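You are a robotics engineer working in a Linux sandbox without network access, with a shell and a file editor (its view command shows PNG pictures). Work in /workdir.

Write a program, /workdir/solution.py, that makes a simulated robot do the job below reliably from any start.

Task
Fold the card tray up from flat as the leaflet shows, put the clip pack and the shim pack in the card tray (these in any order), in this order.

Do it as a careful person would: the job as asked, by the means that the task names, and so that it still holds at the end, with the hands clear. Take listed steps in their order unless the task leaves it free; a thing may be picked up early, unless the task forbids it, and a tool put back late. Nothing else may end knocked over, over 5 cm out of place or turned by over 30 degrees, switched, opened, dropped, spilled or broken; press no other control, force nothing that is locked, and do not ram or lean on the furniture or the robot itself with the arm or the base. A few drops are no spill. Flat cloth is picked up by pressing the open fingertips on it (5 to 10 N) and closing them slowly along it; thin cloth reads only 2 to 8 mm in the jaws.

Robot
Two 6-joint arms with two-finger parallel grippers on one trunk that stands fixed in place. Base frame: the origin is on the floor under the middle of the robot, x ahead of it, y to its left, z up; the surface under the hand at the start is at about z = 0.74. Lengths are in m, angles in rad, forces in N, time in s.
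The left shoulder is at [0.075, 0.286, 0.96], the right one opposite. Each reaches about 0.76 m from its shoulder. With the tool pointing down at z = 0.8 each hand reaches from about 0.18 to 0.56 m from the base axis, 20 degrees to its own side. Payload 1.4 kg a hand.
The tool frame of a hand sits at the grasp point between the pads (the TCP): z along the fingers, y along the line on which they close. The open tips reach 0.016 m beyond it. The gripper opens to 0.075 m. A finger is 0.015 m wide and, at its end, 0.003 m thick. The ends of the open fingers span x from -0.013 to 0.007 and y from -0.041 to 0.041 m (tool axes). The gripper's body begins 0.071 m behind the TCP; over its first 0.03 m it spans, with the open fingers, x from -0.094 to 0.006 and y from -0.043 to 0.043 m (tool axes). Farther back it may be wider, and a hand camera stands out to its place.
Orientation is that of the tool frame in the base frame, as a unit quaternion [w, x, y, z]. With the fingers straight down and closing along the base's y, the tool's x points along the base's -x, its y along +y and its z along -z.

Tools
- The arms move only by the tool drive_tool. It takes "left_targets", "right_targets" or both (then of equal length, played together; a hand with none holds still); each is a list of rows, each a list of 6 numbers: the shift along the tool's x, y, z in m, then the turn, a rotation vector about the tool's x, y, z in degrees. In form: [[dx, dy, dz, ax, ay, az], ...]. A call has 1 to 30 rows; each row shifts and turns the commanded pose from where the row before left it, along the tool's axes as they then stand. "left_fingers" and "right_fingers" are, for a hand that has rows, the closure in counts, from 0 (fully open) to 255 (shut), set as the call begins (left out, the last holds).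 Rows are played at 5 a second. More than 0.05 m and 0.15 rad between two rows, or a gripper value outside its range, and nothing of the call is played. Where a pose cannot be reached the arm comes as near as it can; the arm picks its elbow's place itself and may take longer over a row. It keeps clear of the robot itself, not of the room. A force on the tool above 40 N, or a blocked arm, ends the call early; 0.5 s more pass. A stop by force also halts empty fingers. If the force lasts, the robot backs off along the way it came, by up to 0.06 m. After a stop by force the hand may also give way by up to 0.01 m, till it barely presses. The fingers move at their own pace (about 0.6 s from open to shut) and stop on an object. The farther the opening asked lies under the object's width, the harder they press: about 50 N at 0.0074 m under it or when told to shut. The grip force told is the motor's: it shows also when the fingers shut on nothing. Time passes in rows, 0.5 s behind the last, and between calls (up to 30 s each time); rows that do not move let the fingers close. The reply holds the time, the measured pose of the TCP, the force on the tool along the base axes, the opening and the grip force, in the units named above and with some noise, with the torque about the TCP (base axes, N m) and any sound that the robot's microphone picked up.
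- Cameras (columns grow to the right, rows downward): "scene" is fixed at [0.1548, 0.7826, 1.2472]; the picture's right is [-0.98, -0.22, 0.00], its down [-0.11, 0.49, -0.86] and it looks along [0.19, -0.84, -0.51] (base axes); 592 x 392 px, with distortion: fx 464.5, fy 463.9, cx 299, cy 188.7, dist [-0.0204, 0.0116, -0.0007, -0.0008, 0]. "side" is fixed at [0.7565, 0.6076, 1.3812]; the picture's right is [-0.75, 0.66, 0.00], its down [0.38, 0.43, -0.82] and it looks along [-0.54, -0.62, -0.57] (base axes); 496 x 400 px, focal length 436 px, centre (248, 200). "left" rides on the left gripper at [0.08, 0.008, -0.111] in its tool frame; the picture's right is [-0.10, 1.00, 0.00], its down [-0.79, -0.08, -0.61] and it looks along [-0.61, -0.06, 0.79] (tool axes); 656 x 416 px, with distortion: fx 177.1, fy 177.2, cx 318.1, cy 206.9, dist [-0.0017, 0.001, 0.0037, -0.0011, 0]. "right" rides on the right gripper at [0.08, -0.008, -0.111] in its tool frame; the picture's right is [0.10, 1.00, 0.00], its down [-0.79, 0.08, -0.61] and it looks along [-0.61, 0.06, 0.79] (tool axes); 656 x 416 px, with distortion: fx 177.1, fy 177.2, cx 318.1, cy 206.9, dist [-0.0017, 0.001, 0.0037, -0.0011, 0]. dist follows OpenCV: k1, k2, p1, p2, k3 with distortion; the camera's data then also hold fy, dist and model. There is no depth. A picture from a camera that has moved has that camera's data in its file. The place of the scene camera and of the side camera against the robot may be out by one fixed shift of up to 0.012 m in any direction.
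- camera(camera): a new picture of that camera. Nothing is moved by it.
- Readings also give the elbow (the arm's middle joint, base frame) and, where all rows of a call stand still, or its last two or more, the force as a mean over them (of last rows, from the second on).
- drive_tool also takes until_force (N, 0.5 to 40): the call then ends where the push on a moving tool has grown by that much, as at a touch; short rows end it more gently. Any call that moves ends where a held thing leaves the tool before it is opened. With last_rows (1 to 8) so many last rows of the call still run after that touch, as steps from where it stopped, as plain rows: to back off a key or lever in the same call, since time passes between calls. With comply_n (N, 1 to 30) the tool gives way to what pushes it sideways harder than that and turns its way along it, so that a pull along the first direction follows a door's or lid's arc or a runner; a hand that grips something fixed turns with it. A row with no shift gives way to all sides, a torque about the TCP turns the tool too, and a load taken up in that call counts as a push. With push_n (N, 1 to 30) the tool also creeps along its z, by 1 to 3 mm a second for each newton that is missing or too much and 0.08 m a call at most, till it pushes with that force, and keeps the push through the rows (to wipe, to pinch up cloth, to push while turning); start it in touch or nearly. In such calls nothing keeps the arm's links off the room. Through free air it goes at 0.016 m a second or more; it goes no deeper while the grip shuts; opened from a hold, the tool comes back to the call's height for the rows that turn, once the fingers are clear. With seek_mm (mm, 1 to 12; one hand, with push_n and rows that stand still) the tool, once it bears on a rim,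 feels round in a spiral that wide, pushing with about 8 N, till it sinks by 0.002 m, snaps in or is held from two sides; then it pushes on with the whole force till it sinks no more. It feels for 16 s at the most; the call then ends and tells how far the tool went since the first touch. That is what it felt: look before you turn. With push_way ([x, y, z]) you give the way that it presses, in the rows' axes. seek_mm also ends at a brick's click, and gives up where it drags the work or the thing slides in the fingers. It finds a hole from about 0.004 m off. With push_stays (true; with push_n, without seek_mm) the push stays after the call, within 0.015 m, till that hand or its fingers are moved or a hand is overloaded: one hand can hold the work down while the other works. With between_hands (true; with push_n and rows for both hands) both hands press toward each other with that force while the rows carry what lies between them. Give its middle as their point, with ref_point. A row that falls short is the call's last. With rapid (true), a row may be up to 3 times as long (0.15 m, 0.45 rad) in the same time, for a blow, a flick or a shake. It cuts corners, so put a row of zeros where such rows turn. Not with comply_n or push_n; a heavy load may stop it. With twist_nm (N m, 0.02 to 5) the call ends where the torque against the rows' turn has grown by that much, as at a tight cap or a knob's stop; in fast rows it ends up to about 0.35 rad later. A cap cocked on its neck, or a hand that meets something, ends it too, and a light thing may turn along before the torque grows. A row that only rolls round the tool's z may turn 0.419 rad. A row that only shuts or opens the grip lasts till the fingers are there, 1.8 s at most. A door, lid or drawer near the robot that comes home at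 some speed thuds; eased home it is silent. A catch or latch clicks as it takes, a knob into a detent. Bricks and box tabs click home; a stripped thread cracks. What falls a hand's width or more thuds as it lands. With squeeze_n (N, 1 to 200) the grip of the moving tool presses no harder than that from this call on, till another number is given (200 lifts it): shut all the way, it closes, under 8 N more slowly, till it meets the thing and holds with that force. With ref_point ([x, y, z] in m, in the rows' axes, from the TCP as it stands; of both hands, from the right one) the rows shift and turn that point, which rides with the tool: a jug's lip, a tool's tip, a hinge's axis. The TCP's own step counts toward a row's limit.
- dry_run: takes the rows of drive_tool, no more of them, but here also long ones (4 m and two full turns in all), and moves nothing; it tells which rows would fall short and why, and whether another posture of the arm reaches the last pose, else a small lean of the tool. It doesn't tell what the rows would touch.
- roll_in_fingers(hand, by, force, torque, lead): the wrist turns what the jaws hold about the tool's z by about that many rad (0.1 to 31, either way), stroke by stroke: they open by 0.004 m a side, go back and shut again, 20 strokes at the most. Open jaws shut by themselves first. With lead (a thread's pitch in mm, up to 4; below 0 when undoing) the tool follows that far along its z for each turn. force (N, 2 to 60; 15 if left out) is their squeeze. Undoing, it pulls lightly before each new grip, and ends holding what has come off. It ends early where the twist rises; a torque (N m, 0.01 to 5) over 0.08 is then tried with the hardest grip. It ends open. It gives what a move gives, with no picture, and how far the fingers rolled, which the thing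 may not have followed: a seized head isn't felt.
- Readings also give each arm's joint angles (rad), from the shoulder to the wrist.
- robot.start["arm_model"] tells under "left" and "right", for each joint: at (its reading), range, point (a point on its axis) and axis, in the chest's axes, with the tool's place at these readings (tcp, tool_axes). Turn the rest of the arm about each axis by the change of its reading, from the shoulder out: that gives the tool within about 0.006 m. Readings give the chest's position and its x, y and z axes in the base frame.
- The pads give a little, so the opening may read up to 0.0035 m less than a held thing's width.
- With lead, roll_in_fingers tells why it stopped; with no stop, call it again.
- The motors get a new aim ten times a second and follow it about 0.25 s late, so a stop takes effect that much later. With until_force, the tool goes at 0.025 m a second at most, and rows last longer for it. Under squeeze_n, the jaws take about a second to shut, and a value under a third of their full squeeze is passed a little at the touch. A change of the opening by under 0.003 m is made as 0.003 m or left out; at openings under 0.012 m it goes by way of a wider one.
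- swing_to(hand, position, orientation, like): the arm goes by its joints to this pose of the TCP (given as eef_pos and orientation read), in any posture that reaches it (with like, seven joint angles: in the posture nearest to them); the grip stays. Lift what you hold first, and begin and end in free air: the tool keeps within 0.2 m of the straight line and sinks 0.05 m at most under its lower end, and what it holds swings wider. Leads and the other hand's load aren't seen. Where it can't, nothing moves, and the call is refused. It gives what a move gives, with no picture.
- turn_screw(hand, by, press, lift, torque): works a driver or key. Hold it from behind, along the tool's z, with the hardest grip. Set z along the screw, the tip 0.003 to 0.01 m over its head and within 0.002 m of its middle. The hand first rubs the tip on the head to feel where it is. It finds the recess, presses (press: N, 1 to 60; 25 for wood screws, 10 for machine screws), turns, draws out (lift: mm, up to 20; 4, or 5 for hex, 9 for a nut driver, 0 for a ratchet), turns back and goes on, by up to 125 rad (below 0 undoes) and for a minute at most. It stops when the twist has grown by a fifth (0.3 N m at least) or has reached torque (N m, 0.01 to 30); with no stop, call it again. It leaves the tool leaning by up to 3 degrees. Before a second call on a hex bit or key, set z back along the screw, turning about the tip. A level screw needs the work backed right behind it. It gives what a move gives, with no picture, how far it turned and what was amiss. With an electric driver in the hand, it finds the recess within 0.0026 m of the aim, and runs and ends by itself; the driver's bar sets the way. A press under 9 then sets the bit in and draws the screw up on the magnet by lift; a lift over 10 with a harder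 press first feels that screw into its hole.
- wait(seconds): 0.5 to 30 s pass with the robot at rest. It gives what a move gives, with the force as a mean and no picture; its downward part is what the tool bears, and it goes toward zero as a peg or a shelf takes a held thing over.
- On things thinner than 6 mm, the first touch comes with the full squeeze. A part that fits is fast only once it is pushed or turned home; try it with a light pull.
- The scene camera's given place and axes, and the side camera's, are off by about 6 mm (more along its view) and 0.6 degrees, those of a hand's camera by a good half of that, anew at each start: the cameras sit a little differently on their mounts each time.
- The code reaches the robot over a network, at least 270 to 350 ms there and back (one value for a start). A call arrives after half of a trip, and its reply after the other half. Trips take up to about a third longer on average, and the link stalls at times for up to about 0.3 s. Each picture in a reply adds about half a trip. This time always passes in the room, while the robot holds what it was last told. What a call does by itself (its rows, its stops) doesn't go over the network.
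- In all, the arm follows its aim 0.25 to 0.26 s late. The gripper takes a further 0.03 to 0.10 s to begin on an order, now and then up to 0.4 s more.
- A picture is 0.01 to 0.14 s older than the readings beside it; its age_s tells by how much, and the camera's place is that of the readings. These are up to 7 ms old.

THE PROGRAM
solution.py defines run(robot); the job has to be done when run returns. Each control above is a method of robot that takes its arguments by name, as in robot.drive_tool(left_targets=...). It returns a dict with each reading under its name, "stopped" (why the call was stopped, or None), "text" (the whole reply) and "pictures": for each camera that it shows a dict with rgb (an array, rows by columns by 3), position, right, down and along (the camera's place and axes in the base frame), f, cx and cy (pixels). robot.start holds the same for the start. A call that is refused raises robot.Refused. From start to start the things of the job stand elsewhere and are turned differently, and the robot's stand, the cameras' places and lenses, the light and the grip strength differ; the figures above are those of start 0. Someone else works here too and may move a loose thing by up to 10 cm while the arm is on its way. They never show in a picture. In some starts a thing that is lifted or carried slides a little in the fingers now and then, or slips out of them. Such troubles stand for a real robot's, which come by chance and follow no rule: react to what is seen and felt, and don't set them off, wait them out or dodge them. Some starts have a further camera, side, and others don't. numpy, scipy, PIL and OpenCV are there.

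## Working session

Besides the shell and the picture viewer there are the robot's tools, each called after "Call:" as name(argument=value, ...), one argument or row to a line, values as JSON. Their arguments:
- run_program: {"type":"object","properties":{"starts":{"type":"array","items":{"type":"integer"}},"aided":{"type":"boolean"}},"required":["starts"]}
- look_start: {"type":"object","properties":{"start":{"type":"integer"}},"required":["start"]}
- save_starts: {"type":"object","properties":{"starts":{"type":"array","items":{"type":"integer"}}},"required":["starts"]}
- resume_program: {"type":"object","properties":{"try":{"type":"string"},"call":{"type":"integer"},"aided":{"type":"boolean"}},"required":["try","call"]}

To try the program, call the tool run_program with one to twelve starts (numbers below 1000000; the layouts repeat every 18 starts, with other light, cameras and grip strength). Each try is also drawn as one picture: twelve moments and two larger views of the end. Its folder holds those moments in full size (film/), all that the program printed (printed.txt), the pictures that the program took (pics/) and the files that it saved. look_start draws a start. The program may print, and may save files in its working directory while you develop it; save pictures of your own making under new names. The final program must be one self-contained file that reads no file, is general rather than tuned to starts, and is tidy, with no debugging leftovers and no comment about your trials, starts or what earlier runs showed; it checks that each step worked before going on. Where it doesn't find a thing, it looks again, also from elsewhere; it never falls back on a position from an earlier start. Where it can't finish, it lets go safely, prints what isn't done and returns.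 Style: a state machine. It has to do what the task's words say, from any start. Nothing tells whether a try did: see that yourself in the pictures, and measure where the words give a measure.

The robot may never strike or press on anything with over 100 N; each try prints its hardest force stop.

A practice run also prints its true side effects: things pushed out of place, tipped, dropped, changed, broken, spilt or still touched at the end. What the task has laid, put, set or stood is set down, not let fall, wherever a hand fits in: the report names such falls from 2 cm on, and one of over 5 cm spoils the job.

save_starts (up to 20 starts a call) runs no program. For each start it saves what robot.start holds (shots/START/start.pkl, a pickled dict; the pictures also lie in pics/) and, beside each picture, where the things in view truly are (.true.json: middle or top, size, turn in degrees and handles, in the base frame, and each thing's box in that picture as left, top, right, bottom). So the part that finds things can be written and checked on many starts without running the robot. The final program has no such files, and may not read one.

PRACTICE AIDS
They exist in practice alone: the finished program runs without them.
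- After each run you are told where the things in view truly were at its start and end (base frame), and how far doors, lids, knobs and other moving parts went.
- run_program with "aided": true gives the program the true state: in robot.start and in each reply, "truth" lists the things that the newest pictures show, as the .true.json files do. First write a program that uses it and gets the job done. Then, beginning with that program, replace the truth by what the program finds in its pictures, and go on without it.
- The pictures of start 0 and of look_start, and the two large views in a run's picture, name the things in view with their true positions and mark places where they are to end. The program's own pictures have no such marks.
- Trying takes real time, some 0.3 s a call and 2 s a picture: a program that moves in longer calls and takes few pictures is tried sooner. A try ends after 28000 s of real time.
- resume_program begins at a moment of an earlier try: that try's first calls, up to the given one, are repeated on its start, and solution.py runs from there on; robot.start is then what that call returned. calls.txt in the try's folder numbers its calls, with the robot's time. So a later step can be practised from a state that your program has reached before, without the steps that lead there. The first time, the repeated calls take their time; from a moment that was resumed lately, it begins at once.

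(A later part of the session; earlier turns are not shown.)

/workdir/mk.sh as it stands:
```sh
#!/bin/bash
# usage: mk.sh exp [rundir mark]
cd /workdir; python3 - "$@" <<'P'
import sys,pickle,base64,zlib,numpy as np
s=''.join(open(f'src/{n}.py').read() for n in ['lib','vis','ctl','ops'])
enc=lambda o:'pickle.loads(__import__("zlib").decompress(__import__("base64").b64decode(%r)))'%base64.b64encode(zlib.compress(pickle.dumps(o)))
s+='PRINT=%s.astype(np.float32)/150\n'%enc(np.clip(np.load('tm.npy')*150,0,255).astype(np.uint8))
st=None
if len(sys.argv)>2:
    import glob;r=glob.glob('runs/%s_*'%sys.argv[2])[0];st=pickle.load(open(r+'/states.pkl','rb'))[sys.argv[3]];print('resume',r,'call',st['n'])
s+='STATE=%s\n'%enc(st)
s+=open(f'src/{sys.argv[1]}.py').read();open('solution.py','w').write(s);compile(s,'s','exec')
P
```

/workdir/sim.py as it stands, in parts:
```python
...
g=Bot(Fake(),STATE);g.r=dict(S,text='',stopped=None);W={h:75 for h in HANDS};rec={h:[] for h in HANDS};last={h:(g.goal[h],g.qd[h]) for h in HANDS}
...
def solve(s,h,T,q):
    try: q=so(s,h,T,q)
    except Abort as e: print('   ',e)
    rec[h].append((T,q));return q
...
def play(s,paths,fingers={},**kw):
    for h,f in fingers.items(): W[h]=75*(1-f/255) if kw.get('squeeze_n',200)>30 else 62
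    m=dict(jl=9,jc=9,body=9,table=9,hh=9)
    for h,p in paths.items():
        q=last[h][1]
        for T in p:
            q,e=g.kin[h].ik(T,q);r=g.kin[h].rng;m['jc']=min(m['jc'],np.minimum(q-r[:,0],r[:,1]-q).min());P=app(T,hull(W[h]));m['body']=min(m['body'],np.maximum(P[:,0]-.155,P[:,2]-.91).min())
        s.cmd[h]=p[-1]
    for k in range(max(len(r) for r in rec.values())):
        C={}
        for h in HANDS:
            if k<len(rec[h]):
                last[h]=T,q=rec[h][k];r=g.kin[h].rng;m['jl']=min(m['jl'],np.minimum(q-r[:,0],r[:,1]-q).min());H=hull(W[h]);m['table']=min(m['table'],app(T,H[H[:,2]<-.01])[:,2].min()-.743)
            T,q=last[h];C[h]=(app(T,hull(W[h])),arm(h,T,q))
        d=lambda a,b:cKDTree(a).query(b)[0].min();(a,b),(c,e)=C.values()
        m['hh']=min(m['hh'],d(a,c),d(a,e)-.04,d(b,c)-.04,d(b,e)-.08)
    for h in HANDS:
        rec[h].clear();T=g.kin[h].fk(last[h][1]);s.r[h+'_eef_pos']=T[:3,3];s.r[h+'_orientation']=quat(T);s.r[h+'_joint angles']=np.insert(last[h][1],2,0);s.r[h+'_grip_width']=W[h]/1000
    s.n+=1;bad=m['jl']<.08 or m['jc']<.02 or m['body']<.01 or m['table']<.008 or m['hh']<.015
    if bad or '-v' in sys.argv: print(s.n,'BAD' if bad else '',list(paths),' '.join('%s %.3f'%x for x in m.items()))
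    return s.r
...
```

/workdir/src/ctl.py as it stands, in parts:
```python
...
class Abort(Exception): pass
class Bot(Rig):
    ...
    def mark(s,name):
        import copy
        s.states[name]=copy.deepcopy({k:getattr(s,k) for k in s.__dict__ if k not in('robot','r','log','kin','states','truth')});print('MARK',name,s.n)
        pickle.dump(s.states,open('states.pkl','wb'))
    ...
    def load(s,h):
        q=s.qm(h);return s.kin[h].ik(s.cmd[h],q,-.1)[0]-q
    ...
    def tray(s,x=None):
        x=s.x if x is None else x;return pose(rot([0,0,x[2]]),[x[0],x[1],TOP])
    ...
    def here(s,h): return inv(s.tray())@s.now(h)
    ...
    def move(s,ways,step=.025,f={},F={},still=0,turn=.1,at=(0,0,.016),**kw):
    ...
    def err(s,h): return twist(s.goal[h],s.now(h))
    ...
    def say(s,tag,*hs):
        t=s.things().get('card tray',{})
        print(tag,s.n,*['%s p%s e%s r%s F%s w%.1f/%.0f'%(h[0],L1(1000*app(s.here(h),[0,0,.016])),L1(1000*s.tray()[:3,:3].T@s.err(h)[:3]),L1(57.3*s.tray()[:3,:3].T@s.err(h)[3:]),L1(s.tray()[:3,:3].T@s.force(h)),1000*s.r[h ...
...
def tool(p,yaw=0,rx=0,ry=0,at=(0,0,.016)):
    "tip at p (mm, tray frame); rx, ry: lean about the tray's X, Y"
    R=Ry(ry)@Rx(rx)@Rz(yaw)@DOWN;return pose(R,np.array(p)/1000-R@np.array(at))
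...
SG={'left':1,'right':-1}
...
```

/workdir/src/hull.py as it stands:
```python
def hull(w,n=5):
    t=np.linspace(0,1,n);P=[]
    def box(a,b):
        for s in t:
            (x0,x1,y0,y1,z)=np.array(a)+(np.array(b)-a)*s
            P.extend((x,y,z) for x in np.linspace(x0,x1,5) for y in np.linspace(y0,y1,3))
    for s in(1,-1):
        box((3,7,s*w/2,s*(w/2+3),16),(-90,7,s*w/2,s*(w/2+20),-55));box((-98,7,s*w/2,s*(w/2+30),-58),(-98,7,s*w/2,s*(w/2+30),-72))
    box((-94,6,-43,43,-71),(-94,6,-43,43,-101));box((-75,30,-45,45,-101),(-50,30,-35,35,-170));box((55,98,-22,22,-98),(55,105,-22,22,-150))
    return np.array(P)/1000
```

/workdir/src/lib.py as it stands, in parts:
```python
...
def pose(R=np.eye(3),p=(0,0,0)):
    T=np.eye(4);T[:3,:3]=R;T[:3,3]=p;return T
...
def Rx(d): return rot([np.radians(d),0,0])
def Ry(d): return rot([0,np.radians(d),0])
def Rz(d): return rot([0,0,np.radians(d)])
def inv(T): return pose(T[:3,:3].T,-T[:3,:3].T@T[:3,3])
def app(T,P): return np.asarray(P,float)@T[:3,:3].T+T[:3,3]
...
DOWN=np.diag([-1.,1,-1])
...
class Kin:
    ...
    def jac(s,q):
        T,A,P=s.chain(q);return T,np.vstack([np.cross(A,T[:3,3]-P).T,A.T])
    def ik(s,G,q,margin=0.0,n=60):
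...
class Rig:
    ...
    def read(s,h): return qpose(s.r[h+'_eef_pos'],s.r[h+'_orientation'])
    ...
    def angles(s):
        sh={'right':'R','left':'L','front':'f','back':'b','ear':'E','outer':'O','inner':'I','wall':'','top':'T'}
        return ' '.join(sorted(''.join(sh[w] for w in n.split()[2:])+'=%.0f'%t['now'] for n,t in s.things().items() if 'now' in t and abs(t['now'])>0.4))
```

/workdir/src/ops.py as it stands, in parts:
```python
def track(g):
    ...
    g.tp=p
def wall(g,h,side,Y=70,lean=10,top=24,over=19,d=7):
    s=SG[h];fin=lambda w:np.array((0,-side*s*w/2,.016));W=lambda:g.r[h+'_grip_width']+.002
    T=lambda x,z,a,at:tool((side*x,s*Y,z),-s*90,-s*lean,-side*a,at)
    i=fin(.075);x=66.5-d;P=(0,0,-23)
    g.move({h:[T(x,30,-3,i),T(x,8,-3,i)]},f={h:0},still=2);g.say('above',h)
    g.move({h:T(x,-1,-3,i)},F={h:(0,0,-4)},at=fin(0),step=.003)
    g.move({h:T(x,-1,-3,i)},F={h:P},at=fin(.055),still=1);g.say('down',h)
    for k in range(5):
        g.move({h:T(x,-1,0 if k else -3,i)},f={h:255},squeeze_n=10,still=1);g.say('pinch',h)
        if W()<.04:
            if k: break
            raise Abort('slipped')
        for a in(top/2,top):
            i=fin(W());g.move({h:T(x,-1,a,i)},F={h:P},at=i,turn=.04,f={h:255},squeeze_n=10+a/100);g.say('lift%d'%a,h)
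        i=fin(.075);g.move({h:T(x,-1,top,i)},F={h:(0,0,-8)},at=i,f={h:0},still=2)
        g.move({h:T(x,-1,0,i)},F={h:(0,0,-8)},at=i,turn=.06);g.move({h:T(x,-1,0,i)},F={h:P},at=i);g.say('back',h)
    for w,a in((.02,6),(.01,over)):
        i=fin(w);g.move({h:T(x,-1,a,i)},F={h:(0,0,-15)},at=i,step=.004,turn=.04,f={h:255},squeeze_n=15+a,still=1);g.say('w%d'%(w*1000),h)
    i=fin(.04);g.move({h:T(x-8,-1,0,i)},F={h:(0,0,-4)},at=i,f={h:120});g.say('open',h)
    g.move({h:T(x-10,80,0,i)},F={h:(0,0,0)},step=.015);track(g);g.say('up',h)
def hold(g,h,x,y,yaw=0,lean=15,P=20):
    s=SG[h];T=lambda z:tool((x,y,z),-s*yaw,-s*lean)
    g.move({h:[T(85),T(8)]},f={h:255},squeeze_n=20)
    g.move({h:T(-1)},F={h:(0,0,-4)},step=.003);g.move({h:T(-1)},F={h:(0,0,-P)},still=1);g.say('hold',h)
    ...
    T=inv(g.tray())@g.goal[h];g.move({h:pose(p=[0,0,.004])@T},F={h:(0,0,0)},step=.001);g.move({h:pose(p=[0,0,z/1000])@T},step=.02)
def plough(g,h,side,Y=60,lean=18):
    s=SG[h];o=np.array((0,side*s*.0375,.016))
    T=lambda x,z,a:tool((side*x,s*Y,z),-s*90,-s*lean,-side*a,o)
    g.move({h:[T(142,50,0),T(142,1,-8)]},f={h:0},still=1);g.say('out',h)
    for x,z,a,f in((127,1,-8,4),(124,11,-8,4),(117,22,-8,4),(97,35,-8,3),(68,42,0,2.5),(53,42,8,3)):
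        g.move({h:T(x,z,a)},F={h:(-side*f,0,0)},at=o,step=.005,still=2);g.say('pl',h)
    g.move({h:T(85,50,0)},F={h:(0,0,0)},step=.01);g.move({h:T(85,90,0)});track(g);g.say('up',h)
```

```bash
cd /workdir && python3 - <<'E'
s=open('src/ops.py').read();a=s.index('def wall');b=s.index('def hold');c=s.index('def plough')
s=s[:a]+s[b:c]+'''class Crease:
    def __init__(s,h,out,p,yaw,lean):
        s.h=h;s.C=pose(Rz(out),np.array(p)/1000);s.yaw=yaw;s.lean=lean
    def fin(s,w): return np.array((0,np.sign(s.yaw)*w/2000,.016))
    def T(s,x,z,a,w): return s.C@tool((x,0,z),s.yaw,s.lean,-a,s.fin(w))
    def go(s,g,x,z,a,w,P=None,wp=None,**kw):
        F={} if P is None else {s.h:(0,0,-P)};g.move({s.h:s.T(x,z,a,w)},F=F,at=s.fin(w if wp is None else wp),**kw)
def longwall(h,side,Y=70,lean=10): s=SG[h];return Crease(h,90-90*side,(66.5*side,s*Y,0),-90*s*side,-lean*s*side)
def pinch(g,c,top=34,d=7,P=23,S=10,z0=40):
    h=c.h;W=lambda:1000*g.r[h+'_grip_width']+2
    g.move({h:[c.T(-d,z0,-3,75),c.T(-d,8,-3,75)]},f={h:0})
    c.go(g,-d,-1,-3,75,4,0,step=.003);c.go(g,-d,-1,-3,75,P,55,still=1);g.say('down',h)
    c.go(g,-d,-1,-3,75,f={h:255},squeeze_n=S,still=1);g.say('pinch',h)
    if W()<50: raise Abort('slipped')
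    x=min(0,62-W())
    for a in np.linspace(0,top,4)[1:]:
        c.go(g,x,-1,a,W(),P*np.interp(a,[10,45],[1,.55]),turn=.04,f={h:255},squeeze_n=S+a/100);g.say('lift%d'%a,h)
    c.go(g,x,1,top,W(),0,f={h:0},still=2);c.go(g,x-6,30,top*.6,75,step=.015);track(g);g.say('off',h)
def straddle(g,c,H=18,over=35,P=5,rest=66):
    h=c.h;L=61.5
    g.move({h:[c.T(-9,H+20,-2,75),c.T(-9,8,-2,75)]},f={h:0});c.go(g,-9,-1,-2,75,P,0,step=.003);g.say('down',h)
    for w in(52,40,28,18):
        t=np.arctan2(H,max(w,H));c.go(g,L*np.cos(t)-w/2,max(0,L*np.sin(t)-H)-1,0,0,P,f={h:255*(1-w/75)},squeeze_n=45,step=.005,still=1);g.say('w%d'%w,h)
    z=L*np.sin(t)-H;c.go(g,10,z,0,0,P,f={h:255},squeeze_n=50,step=.008,still=2);g.say('shut',h)
    z=1000*app(inv(c.C)@g.here(h),[0,0,.016])[2]
    R=lambda a:c.go(g,-z*np.sin(np.radians(a)),z*np.cos(np.radians(a)),a,0,P+3 if a>0 else 1,turn=.06,step=.006,still=2)
    R(over);g.say('over',h);R(rest-90);g.say('back',h)
    g.move({h:inv(g.tray())@g.goal[h]},f={h:120},F={h:(0,0,0)},still=2);c.go(g,40,85,0,0,step=.02);track(g);g.say('up',h)
'''
open('src/ops.py','w').write(s)
E
cat > src/e9.py <<'E'
def job(g):
    g.move({'right':tool((0,-250,100),20)});track(g)
    c=longwall('left',1);pinch(g,c);g.mark('p1');straddle(g,longwall('left',1,40,15));g.mark('f')
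    pinch(g,longwall('left',-1,70,14),z0=80);g.mark('p2');straddle(g,longwall('left',-1,40,25));g.mark('n')
E
./mk.sh e9 014 cal; python3 sim.py
```

```text
resume runs/014_start6 call 30
    UNREACH left 0.0158 [ 0.55  1.53  0.06  1.51  1.23 -1.06]
    UNREACH left 0.0261 [ 0.54  1.54  0.06  1.51  1.2  -1.07]
    UNREACH left 0.0366 [ 0.53  1.54  0.06  1.51  1.18 -1.09]
    UNREACH left 0.0472 [ 0.52  1.55  0.06  1.51  1.15 -1.1 ]
49 BAD ['left'] jl 0.030 jc 0.210 body 0.161 table 0.043 hh 0.127
    UNREACH left 0.0472 [ 0.52  1.55  0.06  1.51  1.15 -1.1 ]
50 BAD ['left'] jl 0.030 jc 0.017 body 0.284 table 0.041 hh 0.125
    UNREACH left 0.0378 [ 0.53  1.52  0.06  1.51  1.19 -1.09]
    UNREACH left 0.0290 [ 0.54  1.49  0.06  1.51  1.23 -1.07]
    UNREACH left 0.0210 [ 0.54  1.46  0.06  1.51  1.27 -1.06]
    UNREACH left 0.0145 [ 0.55  1.43  0.06  1.51  1.31 -1.06]
    UNREACH left 0.0056 [ 0.56  1.21  0.46  1.33  1.35 -1.05]
51 BAD ['left'] jl 0.030 jc 0.017 body 0.284 table 0.056 hh 0.118
    UNREACH left 0.3375 [ 0.57  2.03  0.06  1.51  1.32 -1.04]
    UNREACH left 0.3293 [ 0.59  2.03  0.06  1.51  1.33 -1.02]
    UNREACH left 0.3222 [ 0.61  2.03  0.06  1.51  1.33 -1.  ]
    UNREACH left 0.3162 [ 0.63  2.03  0.06  1.51  1.34 -0.98]
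    UNREACH left 0.3115 [ 0.66  2.03  0.06  1.51  1.35 -0.95]
    UNREACH left 0.3079 [ 0.69  2.03  0.06  1.51  1.36 -0.93]
    UNREACH left 0.3055 [ 0.71  2.03  0.06  1.51  1.37 -0.9 ]
    UNREACH left 0.3042 [ 0.75  2.03  0.06  1.51  1.37 -0.87]
    UNREACH left 0.3040 [ 0.78  2.03  0.06  1.51  1.38 -0.83]
    UNREACH left 0.2825 [ 0.78  2.03  0.06  1.51  1.39 -0.83]
    UNREACH left 0.2615 [ 0.79  2.03  0.06  1.51  1.39 -0.83]
    UNREACH left 0.2411 [ 0.79  2.03  0.06  1.51  1.39 -0.82]
52 BAD ['left'] jl 0.030 jc 0.017 body 0.267 table 0.036 hh 0.123
    UNREACH left 0.2386 [ 0.79  2.03  0.06  1.51  1.39 -0.82]
    UNREACH left 0.2361 [ 0.79  2.03  0.06  1.51  1.39 -0.82]
    UNREACH left 0.2336 [ 0.79  2.03  0.06  1.51  1.39 -0.82]
53 BAD ['left'] jl 0.030 jc 0.020 body 0.264 table 0.027 hh 0.137
    UNREACH left 0.2336 [ 0.79  2.03  0.06  1.51  1.39 -0.82]
54 BAD ['left'] jl 0.030 jc 0.000 body 0.234 table 0.027 hh 0.137
    UNREACH left 0.2336 [ 0.79  2.03  0.06  1.51  1.39 -0.82]
55 BAD ['left'] jl 0.030 jc 0.018 body 0.240 table 0.028 hh 0.137
    UNREACH left 0.2316 [ 0.78  2.03  0.06  1.51  1.36 -0.83]
    UNREACH left 0.2296 [ 0.77  2.03  0.06  1.51  1.34 -0.84]
    UNREACH left 0.2277 [ 0.75  2.03  0.06  1.51  1.31 -0.85]
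    UNREACH left 0.2257 [ 0.74  2.03  0.06  1.51  1.29 -0.87]
    UNREACH left 0.2238 [ 0.73  2.03  0.06  1.51  1.27 -0.88]
    UNREACH left 0.2219 [ 0.72  2.03  0.06  1.51  1.24 -0.89]
    UNREACH left 0.2201 [ 0.71  2.03  0.06  1.51  1.22 -0.9 ]
56 BAD ['left'] jl 0.030 jc 0.018 body 0.240 table 0.029 hh 0.137
    UNREACH left 0.2180 [ 0.7   2.03  0.06  1.51  1.2  -0.92]
    UNREACH left 0.2160 [ 0.69  2.03  0.06  1.51  1.18 -0.93]
    UNREACH left 0.2142 [ 0.68  2.03  0.06  1.51  1.16 -0.95]
    UNREACH left 0.2125 [ 0.67  2.03  0.06  1.51  1.14 -0.96]
    UNREACH left 0.2111 [ 0.66  2.03  0.06  1.51  1.12 -0.98]
57 BAD ['left'] jl 0.030 jc 0.020 body 0.243 table 0.025 hh 0.137
    UNREACH left 0.2097 [ 0.65  2.03  0.06  1.51  1.1  -0.99]
    UNREACH left 0.2085 [ 0.64  2.03  0.06  1.51  1.08 -1.01]
    UNREACH left 0.2076 [ 0.63  2.03  0.06  1.51  1.06 -1.03]
    UNREACH left 0.2070 [ 0.62  2.03  0.06  1.51  1.05 -1.04]
    UNREACH left 0.2068 [ 0.61  2.03  0.06  1.51  1.03 -1.06]
58 BAD ['left'] jl 0.030 jc 0.027 body 0.251 table 0.020 hh 0.137
    UNREACH left 0.2088 [ 0.61  2.03  0.06  1.51  1.03 -1.06]
59 BAD ['left'] jl 0.030 jc 0.002 body 0.259 table 0.019 hh 0.137
    UNREACH left 0.2198 [ 0.63  2.03  0.06  1.51  1.06 -1.03]
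    UNREACH left 0.2316 [ 0.64  2.03  0.06  1.51  1.1  -1.  ]
    UNREACH left 0.2442 [ 0.66  2.03  0.06  1.51  1.14 -0.97]
60 BAD ['left'] jl 0.030 jc 0.017 body 0.267 table 0.031 hh 0.137
    UNREACH left 0.2482 [ 0.68  2.03  0.06  1.51  1.15 -0.94]
    UNREACH left 0.2537 [ 0.7   2.03  0.06  1.51  1.16 -0.91]
    UNREACH left 0.2606 [ 0.72  2.03  0.06  1.51  1.18 -0.88]
    UNREACH left 0.2688 [ 0.74  2.03  0.06  1.51  1.2  -0.85]
    UNREACH left 0.2779 [ 0.76  2.03  0.06  1.51  1.23 -0.82]
    UNREACH left 0.2657 [ 0.77  2.03  0.06  1.51  1.23 -0.82]
    UNREACH left 0.2538 [ 0.77  2.03  0.06  1.51  1.23 -0.81]
61 BAD ['left'] jl 0.030 jc 0.017 body 0.267 table 0.034 hh 0.137
    UNREACH left 0.2521 [ 0.77  2.03  0.06  1.51  1.23 -0.81]
    UNREACH left 0.2503 [ 0.77  2.03  0.06  1.51  1.23 -0.81]
    UNREACH left 0.2486 [ 0.77  2.03  0.06  1.51  1.23 -0.81]
    UNREACH left 0.2468 [ 0.77  2.03  0.06  1.51  1.23 -0.81]
62 BAD ['left'] jl 0.030 jc 0.020 body 0.264 table 0.025 hh 0.137
    UNREACH left 0.2458 [ 0.76  2.03  0.06  1.51  1.2  -0.81]
63 BAD ['left'] jl 0.030 jc 0.029 body 0.275 table 0.030 hh 0.137
    UNREACH left 0.2479 [ 0.77  2.03  0.06  1.51  1.2  -0.81]
    UNREACH left 0.2500 [ 0.77  2.03  0.06  1.51  1.21 -0.81]
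64 BAD ['left'] jl 0.030 jc 0.029 body 0.281 table 0.033 hh 0.137
    UNREACH left 0.2532 [ 0.77  2.03  0.06  1.51  1.21 -0.8 ]
    UNREACH left 0.2564 [ 0.77  2.03  0.06  1.51  1.21 -0.8 ]
65 BAD ['left'] jl 0.030 jc 0.029 body 0.287 table 0.039 hh 0.137
    UNREACH left 0.2591 [ 0.77  2.03  0.06  1.51  1.21 -0.81]
    UNREACH left 0.2618 [ 0.77  2.03  0.06  1.51  1.2  -0.81]
    UNREACH left 0.2646 [ 0.76  2.03  0.06  1.51  1.2  -0.81]
66 BAD ['left'] jl 0.030 jc 0.029 body 0.291 table 0.047 hh 0.137
    UNREACH left 0.2645 [ 0.75  2.03  0.06  1.51  1.2  -0.82]
    UNREACH left 0.2646 [ 0.74  2.03  0.06  1.51  1.2  -0.83]
    UNREACH left 0.2647 [ 0.73  2.03  0.06  1.51  1.2  -0.84]
    UNREACH left 0.2649 [ 0.72  2.03  0.06  1.51  1.19 -0.86]
67 BAD ['left'] jl 0.030 jc 0.029 body 0.291 table 0.054 hh 0.137
    UNREACH left 0.2562 [ 0.71  2.03  0.06  1.51  1.16 -0.87]
    UNREACH left 0.2475 [ 0.69  2.03  0.06  1.51  1.12 -0.88]
    UNREACH left 0.2386 [ 0.67  2.03  0.06  1.51  1.09 -0.89]
    UNREACH left 0.2297 [ 0.66  2.03  0.06  1.51  1.06 -0.9 ]
    UNREACH left 0.2208 [ 0.65  2.03  0.06  1.51  1.03 -0.92]
    UNREACH left 0.2121 [ 0.63  2.03  0.06  1.51  1.   -0.93]
    UNREACH left 0.2035 [ 0.62  2.03  0.06  1.51  0.97 -0.95]
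    UNREACH left 0.1951 [ 0.61  2.03  0.06  1.51  0.94 -0.97]
    UNREACH left 0.1871 [ 0.6   2.03  0.06  1.51  0.91 -0.99]
    UNREACH left 0.1795 [ 0.59  2.03  0.06  1.51  0.89 -1.01]
    UNREACH left 0.1725 [ 0.58  2.03  0.06  1.51  0.87 -1.03]
68 BAD ['left'] jl 0.030 jc 0.032 body 0.289 table 0.009 hh 0.137
    UNREACH left 0.1766 [ 0.59  2.03  0.06  1.51  0.89 -1.01]
    UNREACH left 0.1813 [ 0.6   2.03  0.06  1.51  0.92 -0.99]
    UNREACH left 0.1866 [ 0.61  2.03  0.06  1.51  0.94 -0.97]
    UNREACH left 0.1924 [ 0.62  2.03  0.06  1.51  0.97 -0.95]
    UNREACH left 0.1986 [ 0.63  2.03  0.06  1.51  1.   -0.94]
    UNREACH left 0.2050 [ 0.64  2.03  0.06  1.51  1.03 -0.92]
    UNREACH left 0.2117 [ 0.66  2.03  0.06  1.51  1.06 -0.91]
    UNREACH left 0.2184 [ 0.67  2.03  0.06  1.51  1.1  -0.9 ]
    UNREACH left 0.2252 [ 0.68  2.03  0.06  1.51  1.13 -0.88]
    UNREACH left 0.2319 [ 0.7   2.03  0.06  1.51  1.17 -0.87]
    UNREACH left 0.2386 [ 0.71  2.03  0.06  1.51  1.2  -0.87]
    UNREACH left 0.2452 [ 0.73  2.03  0.06  1.51  1.24 -0.86]
    UNREACH left 0.2516 [ 0.75  2.03  0.06  1.51  1.28 -0.85]
    UNREACH left 0.2578 [ 0.77  2.03  0.06  1.51  1.32 -0.85]
    UNREACH left 0.2637 [ 0.78  2.03  0.06  1.51  1.37 -0.84]
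    UNREACH left 0.2694 [ 0.8   2.03  0.06  1.51  1.41 -0.84]
    UNREACH left 0.2748 [ 0.82  2.03  0.06  1.51  1.45 -0.84]
    UNREACH left 0.2799 [ 0.84  2.03  0.06  1.51  1.5  -0.84]
69 BAD ['left'] jl 0.030 jc 0.019 body 0.290 table 0.010 hh 0.137
    UNREACH left 0.2799 [ 0.84  2.03  0.06  1.51  1.5  -0.84]
70 BAD ['left'] jl 0.030 jc 0.017 body 0.284 table 0.005 hh 0.137
    UNREACH left 0.2842 [ 0.83  2.03  0.06  1.51  1.45 -0.83]
    UNREACH left 0.2893 [ 0.82  2.03  0.06  1.51  1.4  -0.82]
    UNREACH left 0.2951 [ 0.8   2.03  0.06  1.51  1.35 -0.81]
    UNREACH left 0.3015 [ 0.79  2.03  0.06  1.51  1.3  -0.81]
    UNREACH left 0.3085 [ 0.78  2.03  0.06  1.51  1.25 -0.81]
    UNREACH left 0.3160 [ 0.77  2.03  0.06  1.51  1.2  -0.81]
71 BAD ['left'] jl 0.030 jc 0.017 body 0.284 table 0.023 hh 0.137
done 71
```

```bash
cd /workdir && python3 - <<'E'
s=open('sim.py').read()
s=s.replace("except Abort as e: print('   ',e)","except Abort as e: print('   ',s.n+1,e);sys.exit()")
s=s.replace("W[h]=75*(1-f/255) if kw.get('squeeze_n',200)>30 else 62","W[h]=75*(1-f/255) if kw.get('squeeze_n',200)>15 else 62")
open('sim.py','w').write(s)
E
sed -i "s/longwall('left',1,40,15)/longwall('left',1,65,20)/; s/longwall('left',-1,40,25)/longwall('left',-1,65,25)/" src/e9.py; ./mk.sh e9 014 cal; python3 sim.py
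```

```text
resume runs/014_start6 call 30
    49 UNREACH left 0.0319 [ 0.47  1.33  0.5   1.39  1.13 -1.13]
```

```bash
cd /workdir && python3 - <<'E'
s=open('src/ops.py').read()
s=s.replace("R(rest-90);g.say('back',h)\n    g.move({h:inv(g.tray())@g.goal[h]},f={h:120},F={h:(0,0,0)},still=2);c.go(g,40,85,0,0,step=.02)","R(0);g.say('back',h)\n    c.go(g,18,z,0,0,0,f={h:100},step=.007,still=2);c.go(g,25,75,5,0,step=.02)")
open('src/ops.py','w').write(s)
E
./mk.sh e9 014 cal; python3 sim.py
```

```text
resume runs/014_start6 call 30
done 71
```

Call:
resume_program(
  try="runs/014_start6",
  call=30,
  aided=true,
)

```text
start 6: the program ran to its end; ended at 151 s after 41 calls; force stops 0; side effects: none; picture: runs/030_start6/film.png
truly, at the start (base frame, m): card tray middle [0.438, -0.08, 0.741], turned -90.0 degrees; clip pack middle [0.43, 0.351, 0.753], turned -19.0 degrees; card tray inside top [0.442, -0.08, 0.743], turned -90.0 degrees; shim pack middle [0.593, -0.368, 0.751], turned -32.0 degrees; card tray right front ear middle [0.34, -0.214, 0.741], turned to 0.0 degrees (shut 90.0, open 0.0); card tray front wall middle [0.34, -0.079, 0.741], turned to 0.0 degrees (shut 90.0, open 0.0); card tray right outer wall middle [0.437, -0.22, 0.741], turned to 0.0 degrees (shut 90.0, open 0.0); card tray right wall top middle [0.437, -0.255, 0.741], turned to 0.0 degrees (shut 90.0, open 0.0); card tray right inner wall middle [0.437, -0.289, 0.741], turned to 0.0 degrees (shut 90.0, open 0.0); card tray left front ear middle [0.342, 0.056, 0.741], turned to 0.0 degrees (shut 90.0, open 0.0); card tray right back ear middle [0.534, -0.215, 0.741], turned to 0.0 degrees (shut 90.0, open 0.0); card tray back wall middle [0.536, -0.08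, 0.741], turned to 0.0 degrees (shut 90.0, open 0.0); card tray left outer wall middle [0.439, 0.06, 0.741], turned to 0.0 degrees (shut 90.0, open 0.0); card tray left wall top middle [0.439, 0.095, 0.741], turned to 0.0 degrees (shut 90.0, open 0.0); card tray left inner wall middle [0.439, 0.129, 0.741], turned to 0.0 degrees (shut 90.0, open 0.0); card tray left back ear middle [0.535, 0.054, 0.741], turned to 0.0 degrees (shut 90.0, open 0.0)
truly, at the end (base frame, m): card tray middle [0.435, -0.045, 0.742], turned -87.0 degrees; clip pack middle [0.43, 0.351, 0.753], turned -19.0 degrees; card tray inside top [0.439, -0.044, 0.743], turned -87.0 degrees; shim pack middle [0.593, -0.368, 0.751], turned -32.0 degrees; card tray left front ear middle [0.336, 0.084, 0.76], turned to 0.0 degrees (shut 90.0, open 0.0); card tray front wall middle [0.343, -0.05, 0.761], turned to 36.9 degrees (shut 90.0, open 0.0); card tray right inner wall middle [0.447, -0.253, 0.742], turned to -0.0 degrees (shut 90.0, open 0.0); card tray right wall top middle [0.445, -0.219, 0.742], turned to 0.0 degrees (shut 90.0, open 0.0); card tray right front ear middle [0.352, -0.185, 0.76], turned to 0.0 degrees (shut 90.0, open 0.0); card tray right outer wall middle [0.443, -0.184, 0.742], turned to -0.0 degrees (shut 90.0, open 0.0); card tray left outer wall middle [0.426, 0.095, 0.742], turned to 0.0 degrees (shut 90.0, open 0.0); card tray left wall top middle [0.424, 0.13, 0.742], turned to -0.1 degrees (shut 90.0, open 0.0); card tray left inner wall middle [0.422, 0.164, 0.742], turned to 0.0 degrees (shut 90.0, open 0.0); card tray right back ear middle [0.539, -0.173, 0.742], turned to -0.0 degrees (shut 90.0, open 0.0); card tray left back ear middle [0.523, 0.096, 0.742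], turned to 0.0 degrees (shut 90.0, open 0.0); card tray back wall middle [0.532, -0.039, 0.742], turned to 0.7 degrees (shut 90.0, open 0.0)
truly, parts that move: card tray right front ear turns from 90 (shut) to 0 (open) degrees: 0 at the start, 0 to 0 on the way, 0 at the end; card tray front wall turns from 90 (shut) to 0 (open) degrees: 0 at the start, 0 to 81.5 on the way, 36.9 at the end; card tray right outer wall turns from 90 (shut) to 0 (open) degrees: 0 at the start, 0 to 0 on the way, -0 at the end; card tray right wall top turns from 90 (shut) to 0 (open) degrees: 0 at the start, 0 to 0.1 on the way, 0 at the end; card tray right inner wall turns from 90 (shut) to 0 (open) degrees: 0 at the start, 0 to 0 on the way, -0 at the end; card tray left front ear turns from 90 (shut) to 0 (open) degrees: 0 at the start, 0 to 0 on the way, 0 at the end; card tray right back ear turns from 90 (shut) to 0 (open) degrees: 0 at the start, 0 to 0 on the way, -0 at the end; card tray back wall turns from 90 (shut) to 0 (open) degrees: 0 at the start, 0 to 0.7 on the way, 0.7 at the end
 70.5 4.4) e(-11.6 5.0 -9.7) r(1.8 2.1 -0.8) F(-3.7 2.5 -0.2) w28.3/0 |  (388, -32, 741, -86, 0)
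w18 46 l p(86.3 77.5 1.4) e(-13.8 11.8 -22.9) r(2.5 3.3 -0.1) F(4.5 -3.8 -1.9) w18.2/0 |  (387, -32, 741, -86, 0)
shut 47 l p(66.4 79.4 3.0) e(-9.4 13.8 -22.3) r(2.5 3.1 1.0) F(6.1 -3.1 -1.9) w0.0/46 |  (387, -32, 741, -86, 0)
over 48 l p(50.3 84.6 -7.2) e(-14.0 18.6 -8.9) r(3.8 2.9 1.1) F(-3.2 1.8 13.9) w0.0/45 |  (386, -32, 742, -86, 0)
back 49 l p(61.9 67.5 1.5) e(-4.4 2.3 -1.5) r(0.7 0.3 -0.5) F(-5.0 2.8 1.4) w0.0/45 |  (393, -37, 741, -87, 0)
up 51 l p(90.9 75.8 72.1) e(1.8 3.7 -2.9) r(0.3 0.5 0.0) F(1.4 -1.2 -2.2) w45.1/0 |  (393, -37, 741, -87, 0)
MARK f 51
down 54 l p(-108.0 82.6 -8.6) e(-10.6 11.9 -5.5) r(2.5 1.8 0.4) F(-1.7 1.9 26.4) w74.9/0 |  (393, -37, 742, -87, 0)
pinch 55 l p(-102.8 81.9 -8.7) e(-5.7 11.1 -5.5) r(2.9 0.5 0.4) F(-1.8 1.2 25.4) w61.8/8 |  (392, -37, 742, -87, 0)
lift11 56 l p(-97.5 75.3 1.8) e(-1.7 4.6 -3.2) r(2.5 -1.1 -1.2) F(-3.4 -0.2 21.9) w61.0/12 | f=14 (392, -37, 742, -87, 0)
lift22 57 l p(-93.5 74.0 7.7) e(-0.1 3.3 -3.1) r(2.0 -1.7 -1.6) F(-3.6 0.2 20.2) w60.5/9 | f=25 (392, -37, 742, -87, 0)
lift34 58 l p(-90.0 74.2 13.0) e(0.3 3.5 -3.1) r(1.8 -1.8 -1.8) F(-4.6 2.2 16.4) w58.9/8 | f=37 (392, -37, 741, -87, 0)
off 60 l p(-95.0 74.0 44.4) e(-1.3 2.6 1.3) r(-0.1 0.9 0.3) F(4.6 -1.5 -0.2) w74.9/0 | f=11 (393, -38, 741, -87, 0)
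MARK p2 60
down 62 l p(-98.3 73.5 -2.7) e(-3.3 8.1 -0.3) r(1.6 0.4 0.8) F(-1.1 2.3 10.5) w74.9/0 | f=11 (393, -38, 742, -87, 0)
w52 63 l p(-101.0 71.9 -0.3) e(-2.5 6.4 -1.2) r(1.9 -0.3 0.4) F(-1.6 2.4 2.2) w54.1/1 | f=14 (394, -39, 741, -86, 0)
w40 64 l p(-102.6 71.4 4.4) e(-0.0 6.2 -1.7) r(0.9 0.1 0.5) F(3.0 -1.6 1.5) w41.1/6 | f=18 (396, -39, 741, -86, 0)
w28 65 l p(-104.6 71.4 11.2) e(-0.4 6.2 -3.0) r(0.6 -0.0 0.5) F(1.9 -1.1 -0.1) w29.4/8 | f=24 (398, -38, 741, -86, 0)
w18 66 l p(-105.6 71.4 20.1) e(-4.5 6.1 -4.2) r(1.5 0.3 -0.6) F(-2.2 -0.5 -1.0) w20.3/12 | LO=0 b=1 f=32 (398, -37, 742, -86, 0)
shut 67 l p(-81.3 65.7 26.6) e(-4.7 0.4 1.2) r(1.1 -0.3 -1.2) F(-5.0 1.7 7.5) w14.6/40 | b=1 f=39 (421, -43, 741, -87, 0)
over 68 l p(-37.0 63.4 47.6) e(13.6 -1.2 26.1) r(-1.2 -3.0 0.7) F(-1.8 2.3 18.9) w10.2/45 | b=1 f=82 (429, -44, 742, -86, 0)
back 69 l p(-49.0 60.5 49.1) e(16.6 -4.0 22.3) r(-1.9 -3.3 1.0) F(2.0 1.6 9.7) w4.6/41 | b=1 f=69 (429, -45, 742, -86, 0)
up 71 l p(-131.7 72.8 74.4) e(0.1 -3.6 -0.6) r(-0.0 -1.0 -0.6) F(-1.9 -0.7 -2.9) w46.1/0 | b=1 f=37 (435, -45, 742, -87, 0)
MARK n 71
MARK end 71
```

```bash
cd /workdir && head -12 runs/030_start6/printed.txt | cut -c1-200
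```

```text
down 34 l p(94.7 72.8 -6.9) e(-2.3 1.9 -3.8) r(3.1 -0.4 -1.2) F(-8.1 2.8 25.5) w74.4/0 |  (406, -26, 742, -90, 0)
pinch 35 l p(96.0 73.0 -7.0) e(-1.1 2.2 -3.9) r(3.0 -0.8 -1.2) F(-2.8 0.4 25.0) w70.2/9 |  (408, -25, 742, -90, 0)
lift11 36 l p(87.9 76.5 0.7) e(-3.7 6.2 -5.4) r(0.8 0.5 0.4) F(1.8 -1.7 20.4) w48.3/0 |  (407, -25, 742, -90, 0)
lift22 37 l p(73.5 77.0 -2.1) e(-5.5 6.8 -10.5) r(0.3 1.9 0.2) F(3.5 -3.0 13.7) w17.4/0 |  (409, -25, 742, -90, 0)
lift34 38 l p(59.7 78.5 -7.7) e(-4.2 8.5 -11.8) r(-0.2 2.2 0.6) F(6.1 -1.9 8.5) w0.0/30 |  (405, -24, 742, -90, 0)
off 40 l p(109.4 65.0 49.4) e(5.1 -4.7 6.1) r(-0.9 -2.0 -0.5) F(-4.5 3.4 1.4) w74.6/0 |  (391, -31, 741, -87, 0)
MARK p1 40
down 42 l p(92.1 65.0 0.7) e(-2.8 -0.1 3.0) r(0.2 0.0 -0.6) F(-0.9 0.1 8.1) w74.4/0 |  (391, -31, 742, -87, 0)
w52 43 l p(96.9 66.7 0.5) e(-1.7 1.6 -0.6) r(0.2 0.1 -0.3) F(5.8 -2.6 3.5) w52.2/0 |  (388, -32, 742, -87, 0)
w40 44 l p(94.7 67.7 -0.0) e(-7.6 2.4 -6.2) r(1.0 1.1 -0.7) F(-7.7 3.1 4.0) w40.3/0 |  (389, -32, 742, -87, 0)
w28 45 l p(92.0 70.5 4.4) e(-11.6 5.0 -9.7) r(1.8 2.1 -0.8) F(-3.7 2.5 -0.2) w28.3/0 |  (388, -32, 741, -86, 0)
w18 46 l p(86.3 77.5 1.4) e(-13.8 11.8 -22.9) r(2.5 3.3 -0.1) F(4.5 -3.8 -1.9) w18.2/0 |  (387, -32, 741, -86, 0)
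```

```bash
cd /workdir && cat > scan1.py <<'E'
import pickle
exec(open('src/lib.py').read())
S=pickle.load(open('shots/6/start.pkl','rb'));k=Kin(S['arm_model']['left'],np.array([0,0,.96]));KP=np.array([80,80,80,10,10,10.])
def tool(p,yaw=0,rx=0,ry=0,at=(0,0,.016)):
    R=Ry(ry)@Rx(rx)@Rz(yaw)@DOWN;return pose(R,np.array(p)/1000-R@np.array(at))
for side in(1,-1):
  for xc in(.40,):
    for Y in(70,):
      for a in(-3,15,30,40,50):
        out=[]
        for lean in(-10,0,10,20,30):
            q=np.array([.55,1.0,1.3,.5,1.4,-1.0])
            at=np.array((.005,-side*.031,.016));T=pose(p=[xc,0,.743])@tool((side*65,Y,0),-90,-lean,-side*a,at)
            q,e=k.ik(T,q,-.3);F=np.array([0,0,-1.]);dq=k.jac(q)[1].T@np.r_[F,np.cross(T[:3,:3]@at,F)]/KP;P=.16/abs(dq).max()
            jm=min(min((z-k.rng[:,0]).min(),(k.rng[:,1]-z).min(),9 if e<1e-3 else -1) for z in(q,q+dq*P))
            out.append('%3d: m%5.2f P%3.0f'%(lean,jm,P))
        print(side,xc,Y,'a%3d'%a,' |'.join(out))
E
python3 scan1.py
```

```text
1 0.4 70 a -3 -10: m-1.00 P 18 |  0: m 0.24 P 25 | 10: m 0.49 P 29 | 20: m 0.67 P 29 | 30: m 0.82 P 27
1 0.4 70 a 15 -10: m 0.66 P 22 |  0: m 0.88 P 29 | 10: m 0.98 P 29 | 20: m 0.98 P 29 | 30: m 0.94 P 23
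1 0.4 70 a 30 -10: m 1.03 P 17 |  0: m 1.11 P 22 | 10: m 1.03 P 20 | 20: m 0.97 P 15 | 30: m 0.92 P 13
1 0.4 70 a 40 -10: m 0.93 P 15 |  0: m 1.09 P 19 | 10: m 1.00 P 14 | 20: m 0.89 P 11 | 30: m 0.81 P 10
1 0.4 70 a 50 -10: m 0.81 P 14 |  0: m 0.97 P 16 | 10: m 0.88 P 12 | 20: m 0.77 P 10 | 30: m 0.67 P  8
-1 0.4 70 a -3 -10: m 0.80 P 20 |  0: m 1.00 P 26 | 10: m 0.87 P 38 | 20: m 0.75 P 26 | 30: m 0.64 P 18
-1 0.4 70 a 15 -10: m 0.45 P 18 |  0: m 0.62 P 27 | 10: m 0.78 P 38 | 20: m 0.94 P 38 | 30: m 0.93 P 32
-1 0.4 70 a 30 -10: m 0.10 P 12 |  0: m 0.26 P 14 | 10: m 0.41 P 18 | 20: m 0.55 P 24 | 30: m 0.70 P 22
-1 0.4 70 a 40 -10: m-0.20 P 10 |  0: m-0.02 P 11 | 10: m 0.13 P 13 | 20: m 0.28 P 15 | 30: m 0.42 P 18
-1 0.4 70 a 50 -10: m-1.00 P 12 |  0: m-1.00 P 12 | 10: m-0.20 P 10 | 20: m-0.04 P 11 | 30: m 0.12 P 12
```

```bash
cd /workdir && cat > src/e10.py <<'E'
def trial(g,c,share,S,P,d,a0):
    h=c.h;W=lambda:1000*g.r[h+'_grip_width']+2;wp=75-150*share
    g.move({h:[c.T(-d,25,a0,75),c.T(-d,8,a0,75)]},f={h:0})
    c.go(g,-d,-1,a0,75,4,0,step=.003);c.go(g,-d,-1,a0,75,P,wp,still=1);e0=g.tray()[:3,:3].T@g.err(h)[:3]*1000
    c.go(g,-d,-1,a0,75,f={h:255},squeeze_n=S,still=1);w0=W();x=min(0,62-W())
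    c.go(g,x,-1,12,W(),P,turn=.04,f={h:255},squeeze_n=S+.1)
    print(share,S,P,d,a0,'ex %.1f w %.1f %.1f'%(e0[0],w0,W()),g.r[h+'_gripper_force'],g.angles())
    c.go(g,x,2,12,W(),0,f={h:0},still=2);c.go(g,x-6,25,5,75,step=.015);track(g)
def job(g):
    g.move({'right':tool((0,-250,100),20)});track(g)
    for side in(1,-1):
      for share,S,P,d,a0 in[(.3,10,24,6,-3),(.3,16,24,6,-3),(.3,22,24,6,-3),(.15,16,24,6,-3),(.3,16,18,6,-3),(.3,16,24,2,-3),(.4,16,24,6,-4)]:
        trial(g,longwall('left',side),share,S,P,d,a0)
E
./mk.sh e10 014 cal; python3 sim.py
```

```text
resume runs/014_start6 call 30
0.3 10 24 6 -3 ex 2.4 w 64.0 64.0 0.0 
0.3 16 24 6 -3 ex 0.6 w 2.0 2.0 0.0 
0.3 22 24 6 -3 ex 0.6 w 2.0 2.0 0.0 
0.15 16 24 6 -3 ex 0.6 w 2.0 2.0 0.0 
0.3 16 18 6 -3 ex 0.6 w 2.0 2.0 0.0 
0.3 16 24 2 -3 ex 0.6 w 2.0 2.0 0.0 
0.4 16 24 6 -4 ex 0.6 w 2.0 2.0 0.0 
0.3 10 24 6 -3 ex 0.1 w 64.0 64.0 0.0 
0.3 16 24 6 -3 ex 0.1 w 2.0 2.0 0.0 
0.3 22 24 6 -3 ex 0.1 w 2.0 2.0 0.0 
0.15 16 24 6 -3 ex 0.1 w 2.0 2.0 0.0 
0.3 16 18 6 -3 ex 0.1 w 2.0 2.0 0.0 
0.3 16 24 2 -3 ex 0.1 w 2.0 2.0 0.0 
0.4 16 24 6 -4 ex 0.1 w 2.0 2.0 0.0 
done 129
```

Call:
resume_program(
  try="runs/014_start6",
  call=30,
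  aided=true,
)

```text
start 6: the program ran to its end; ended at 278 s after 99 calls; force stops 0; side effects: none; picture: runs/031_start6/film.png
truly, at the start (base frame, m): card tray middle [0.438, -0.08, 0.741], turned -90.0 degrees; clip pack middle [0.43, 0.351, 0.753], turned -19.0 degrees; card tray inside top [0.442, -0.08, 0.743], turned -90.0 degrees; shim pack middle [0.593, -0.368, 0.751], turned -32.0 degrees; card tray right front ear middle [0.34, -0.214, 0.741], turned to 0.0 degrees (shut 90.0, open 0.0); card tray front wall middle [0.34, -0.079, 0.741], turned to 0.0 degrees (shut 90.0, open 0.0); card tray right outer wall middle [0.437, -0.22, 0.741], turned to 0.0 degrees (shut 90.0, open 0.0); card tray right wall top middle [0.437, -0.255, 0.741], turned to 0.0 degrees (shut 90.0, open 0.0); card tray right inner wall middle [0.437, -0.289, 0.741], turned to 0.0 degrees (shut 90.0, open 0.0); card tray left front ear middle [0.342, 0.056, 0.741], turned to 0.0 degrees (shut 90.0, open 0.0); card tray right back ear middle [0.534, -0.215, 0.741], turned to 0.0 degrees (shut 90.0, open 0.0); card tray back wall middle [0.536, -0.08, 0.741], turned to 0.0 degrees (shut 90.0, open 0.0); card tray left outer wall middle [0.439, 0.06, 0.741], turned to 0.0 degrees (shut 90.0, open 0.0); card tray left wall top middle [0.439, 0.095, 0.741], turned to 0.0 degrees (shut 90.0, open 0.0); card tray left inner wall middle [0.439, 0.129, 0.741], turned to 0.0 degrees (shut 90.0, open 0.0); card tray left back ear middle [0.535, 0.054, 0.741], turned to 0.0 degrees (shut 90.0, open 0.0)
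truly, at the end (base frame, m): card tray middle [0.395, -0.019, 0.741], turned -84.0 degrees; clip pack middle [0.43, 0.351, 0.753], turned -19.0 degrees; card tray inside top [0.399, -0.018, 0.743], turned -84.0 degrees; shim pack middle [0.593, -0.368, 0.751], turned -32.0 degrees; card tray left front ear middle [0.284, 0.106, 0.743], turned to 0.1 degrees (shut 90.0, open 0.0); card tray front wall middle [0.297, -0.029, 0.743], turned to 2.3 degrees (shut 90.0, open 0.0); card tray left outer wall middle [0.38, 0.121, 0.742], turned to 0.5 degrees (shut 90.0, open 0.0); card tray right inner wall middle [0.416, -0.227, 0.742], turned to -0.0 degrees (shut 90.0, open 0.0); card tray left wall top middle [0.377, 0.155, 0.742], turned to -0.1 degrees (shut 90.0, open 0.0); card tray right wall top middle [0.413, -0.192, 0.742], turned to 0.1 degrees (shut 90.0, open 0.0); card tray left inner wall middle [0.373, 0.19, 0.742], turned to 0.1 degrees (shut 90.0, open 0.0); card tray right outer wall middle [0.409, -0.158, 0.742], turned to 0.1 degrees (shut 90.0, open 0.0); card tray right front ear middle [0.312, -0.163, 0.743], turned to 0.0 degrees (shut 90.0, open 0.0); card tray right back ear middle [0.505, -0.143, 0.745], turned to 0.0 degrees (shut 90.0, open 0.0); card tray left back ear middle [0.477, 0.126, 0.745], turned to 0.0 degrees (shut 90.0, open 0.0); card tray back wall middle [0.492, -0.008, 0.745], turned to 5.9 degrees (shut 90.0, open 0.0)
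truly, parts that move: card tray right front ear turns from 90 (shut) to 0 (open) degrees: 0 at the start, 0 to 0 on the way, 0 at the end; card tray front wall turns from 90 (shut) to 0 (open) degrees: 0 at the start, 0 to 17.9 on the way, 2.3 at the end; card tray right outer wall turns from 90 (shut) to 0 (open) degrees: 0 at the start, 0 to 0.1 on the way, 0.1 at the end; card tray right wall top turns from 90 (shut) to 0 (open) degrees: 0 at the start, 0 to 0.1 on the way, 0.1 at the end; card tray right inner wall turns from 90 (shut) to 0 (open) degrees: 0 at the start, 0 to 0 on the way, -0 at the end; card tray left front ear turns from 90 (shut) to 0 (open) degrees: 0 at the start, 0 to 0.1 on the way, 0.1 at the end; card tray right back ear turns from 90 (shut) to 0 (open) degrees: 0 at the start, 0 to 0 on the way, 0 at the end; card tray back wall turns from 90 (shut) to 0 (open) degrees: 0 at the start, 0 to 21.3 on the way, 5.9 at the end
0.3 10 24 6 -3 ex -1.9 w 68.9 65.7 7.4 b=16
0.3 16 24 6 -3 ex -4.8 w 70.5 69.0 13.2 b=17
0.3 22 24 6 -3 ex -2.2 w 68.7 65.0 11.5 b=18
0.15 16 24 6 -3 ex -2.7 w 71.6 70.8 10.1 b=20
0.3 16 18 6 -3 ex -2.7 w 68.1 66.3 9.6 b=21
0.3 16 24 2 -3 ex -4.6 w 67.1 65.7 12.4 b=21
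0.4 16 24 6 -4 ex -4.1 w 63.0 62.5 11.8 b=21
0.3 10 24 6 -3 ex -10.1 w 63.1 62.3 11.8 b=6 f=15
0.3 16 24 6 -3 ex -7.5 w 63.6 63.1 15.8 b=6 f=15
0.3 22 24 6 -3 ex -8.8 w 63.3 63.0 17.6 b=6 f=15
0.15 16 24 6 -3 ex -9.5 w 63.4 63.1 14.0 b=6 f=15
0.3 16 18 6 -3 ex -5.9 w 63.0 62.5 13.4 b=6 f=16
0.3 16 24 2 -3 ex -7.6 w 59.9 59.9 15.5 LO=0 b=6 f=16
0.4 16 24 6 -4 ex -8.0 w 63.3 62.8 13.4 LO=0 b=6 f=18
MARK end 129
```

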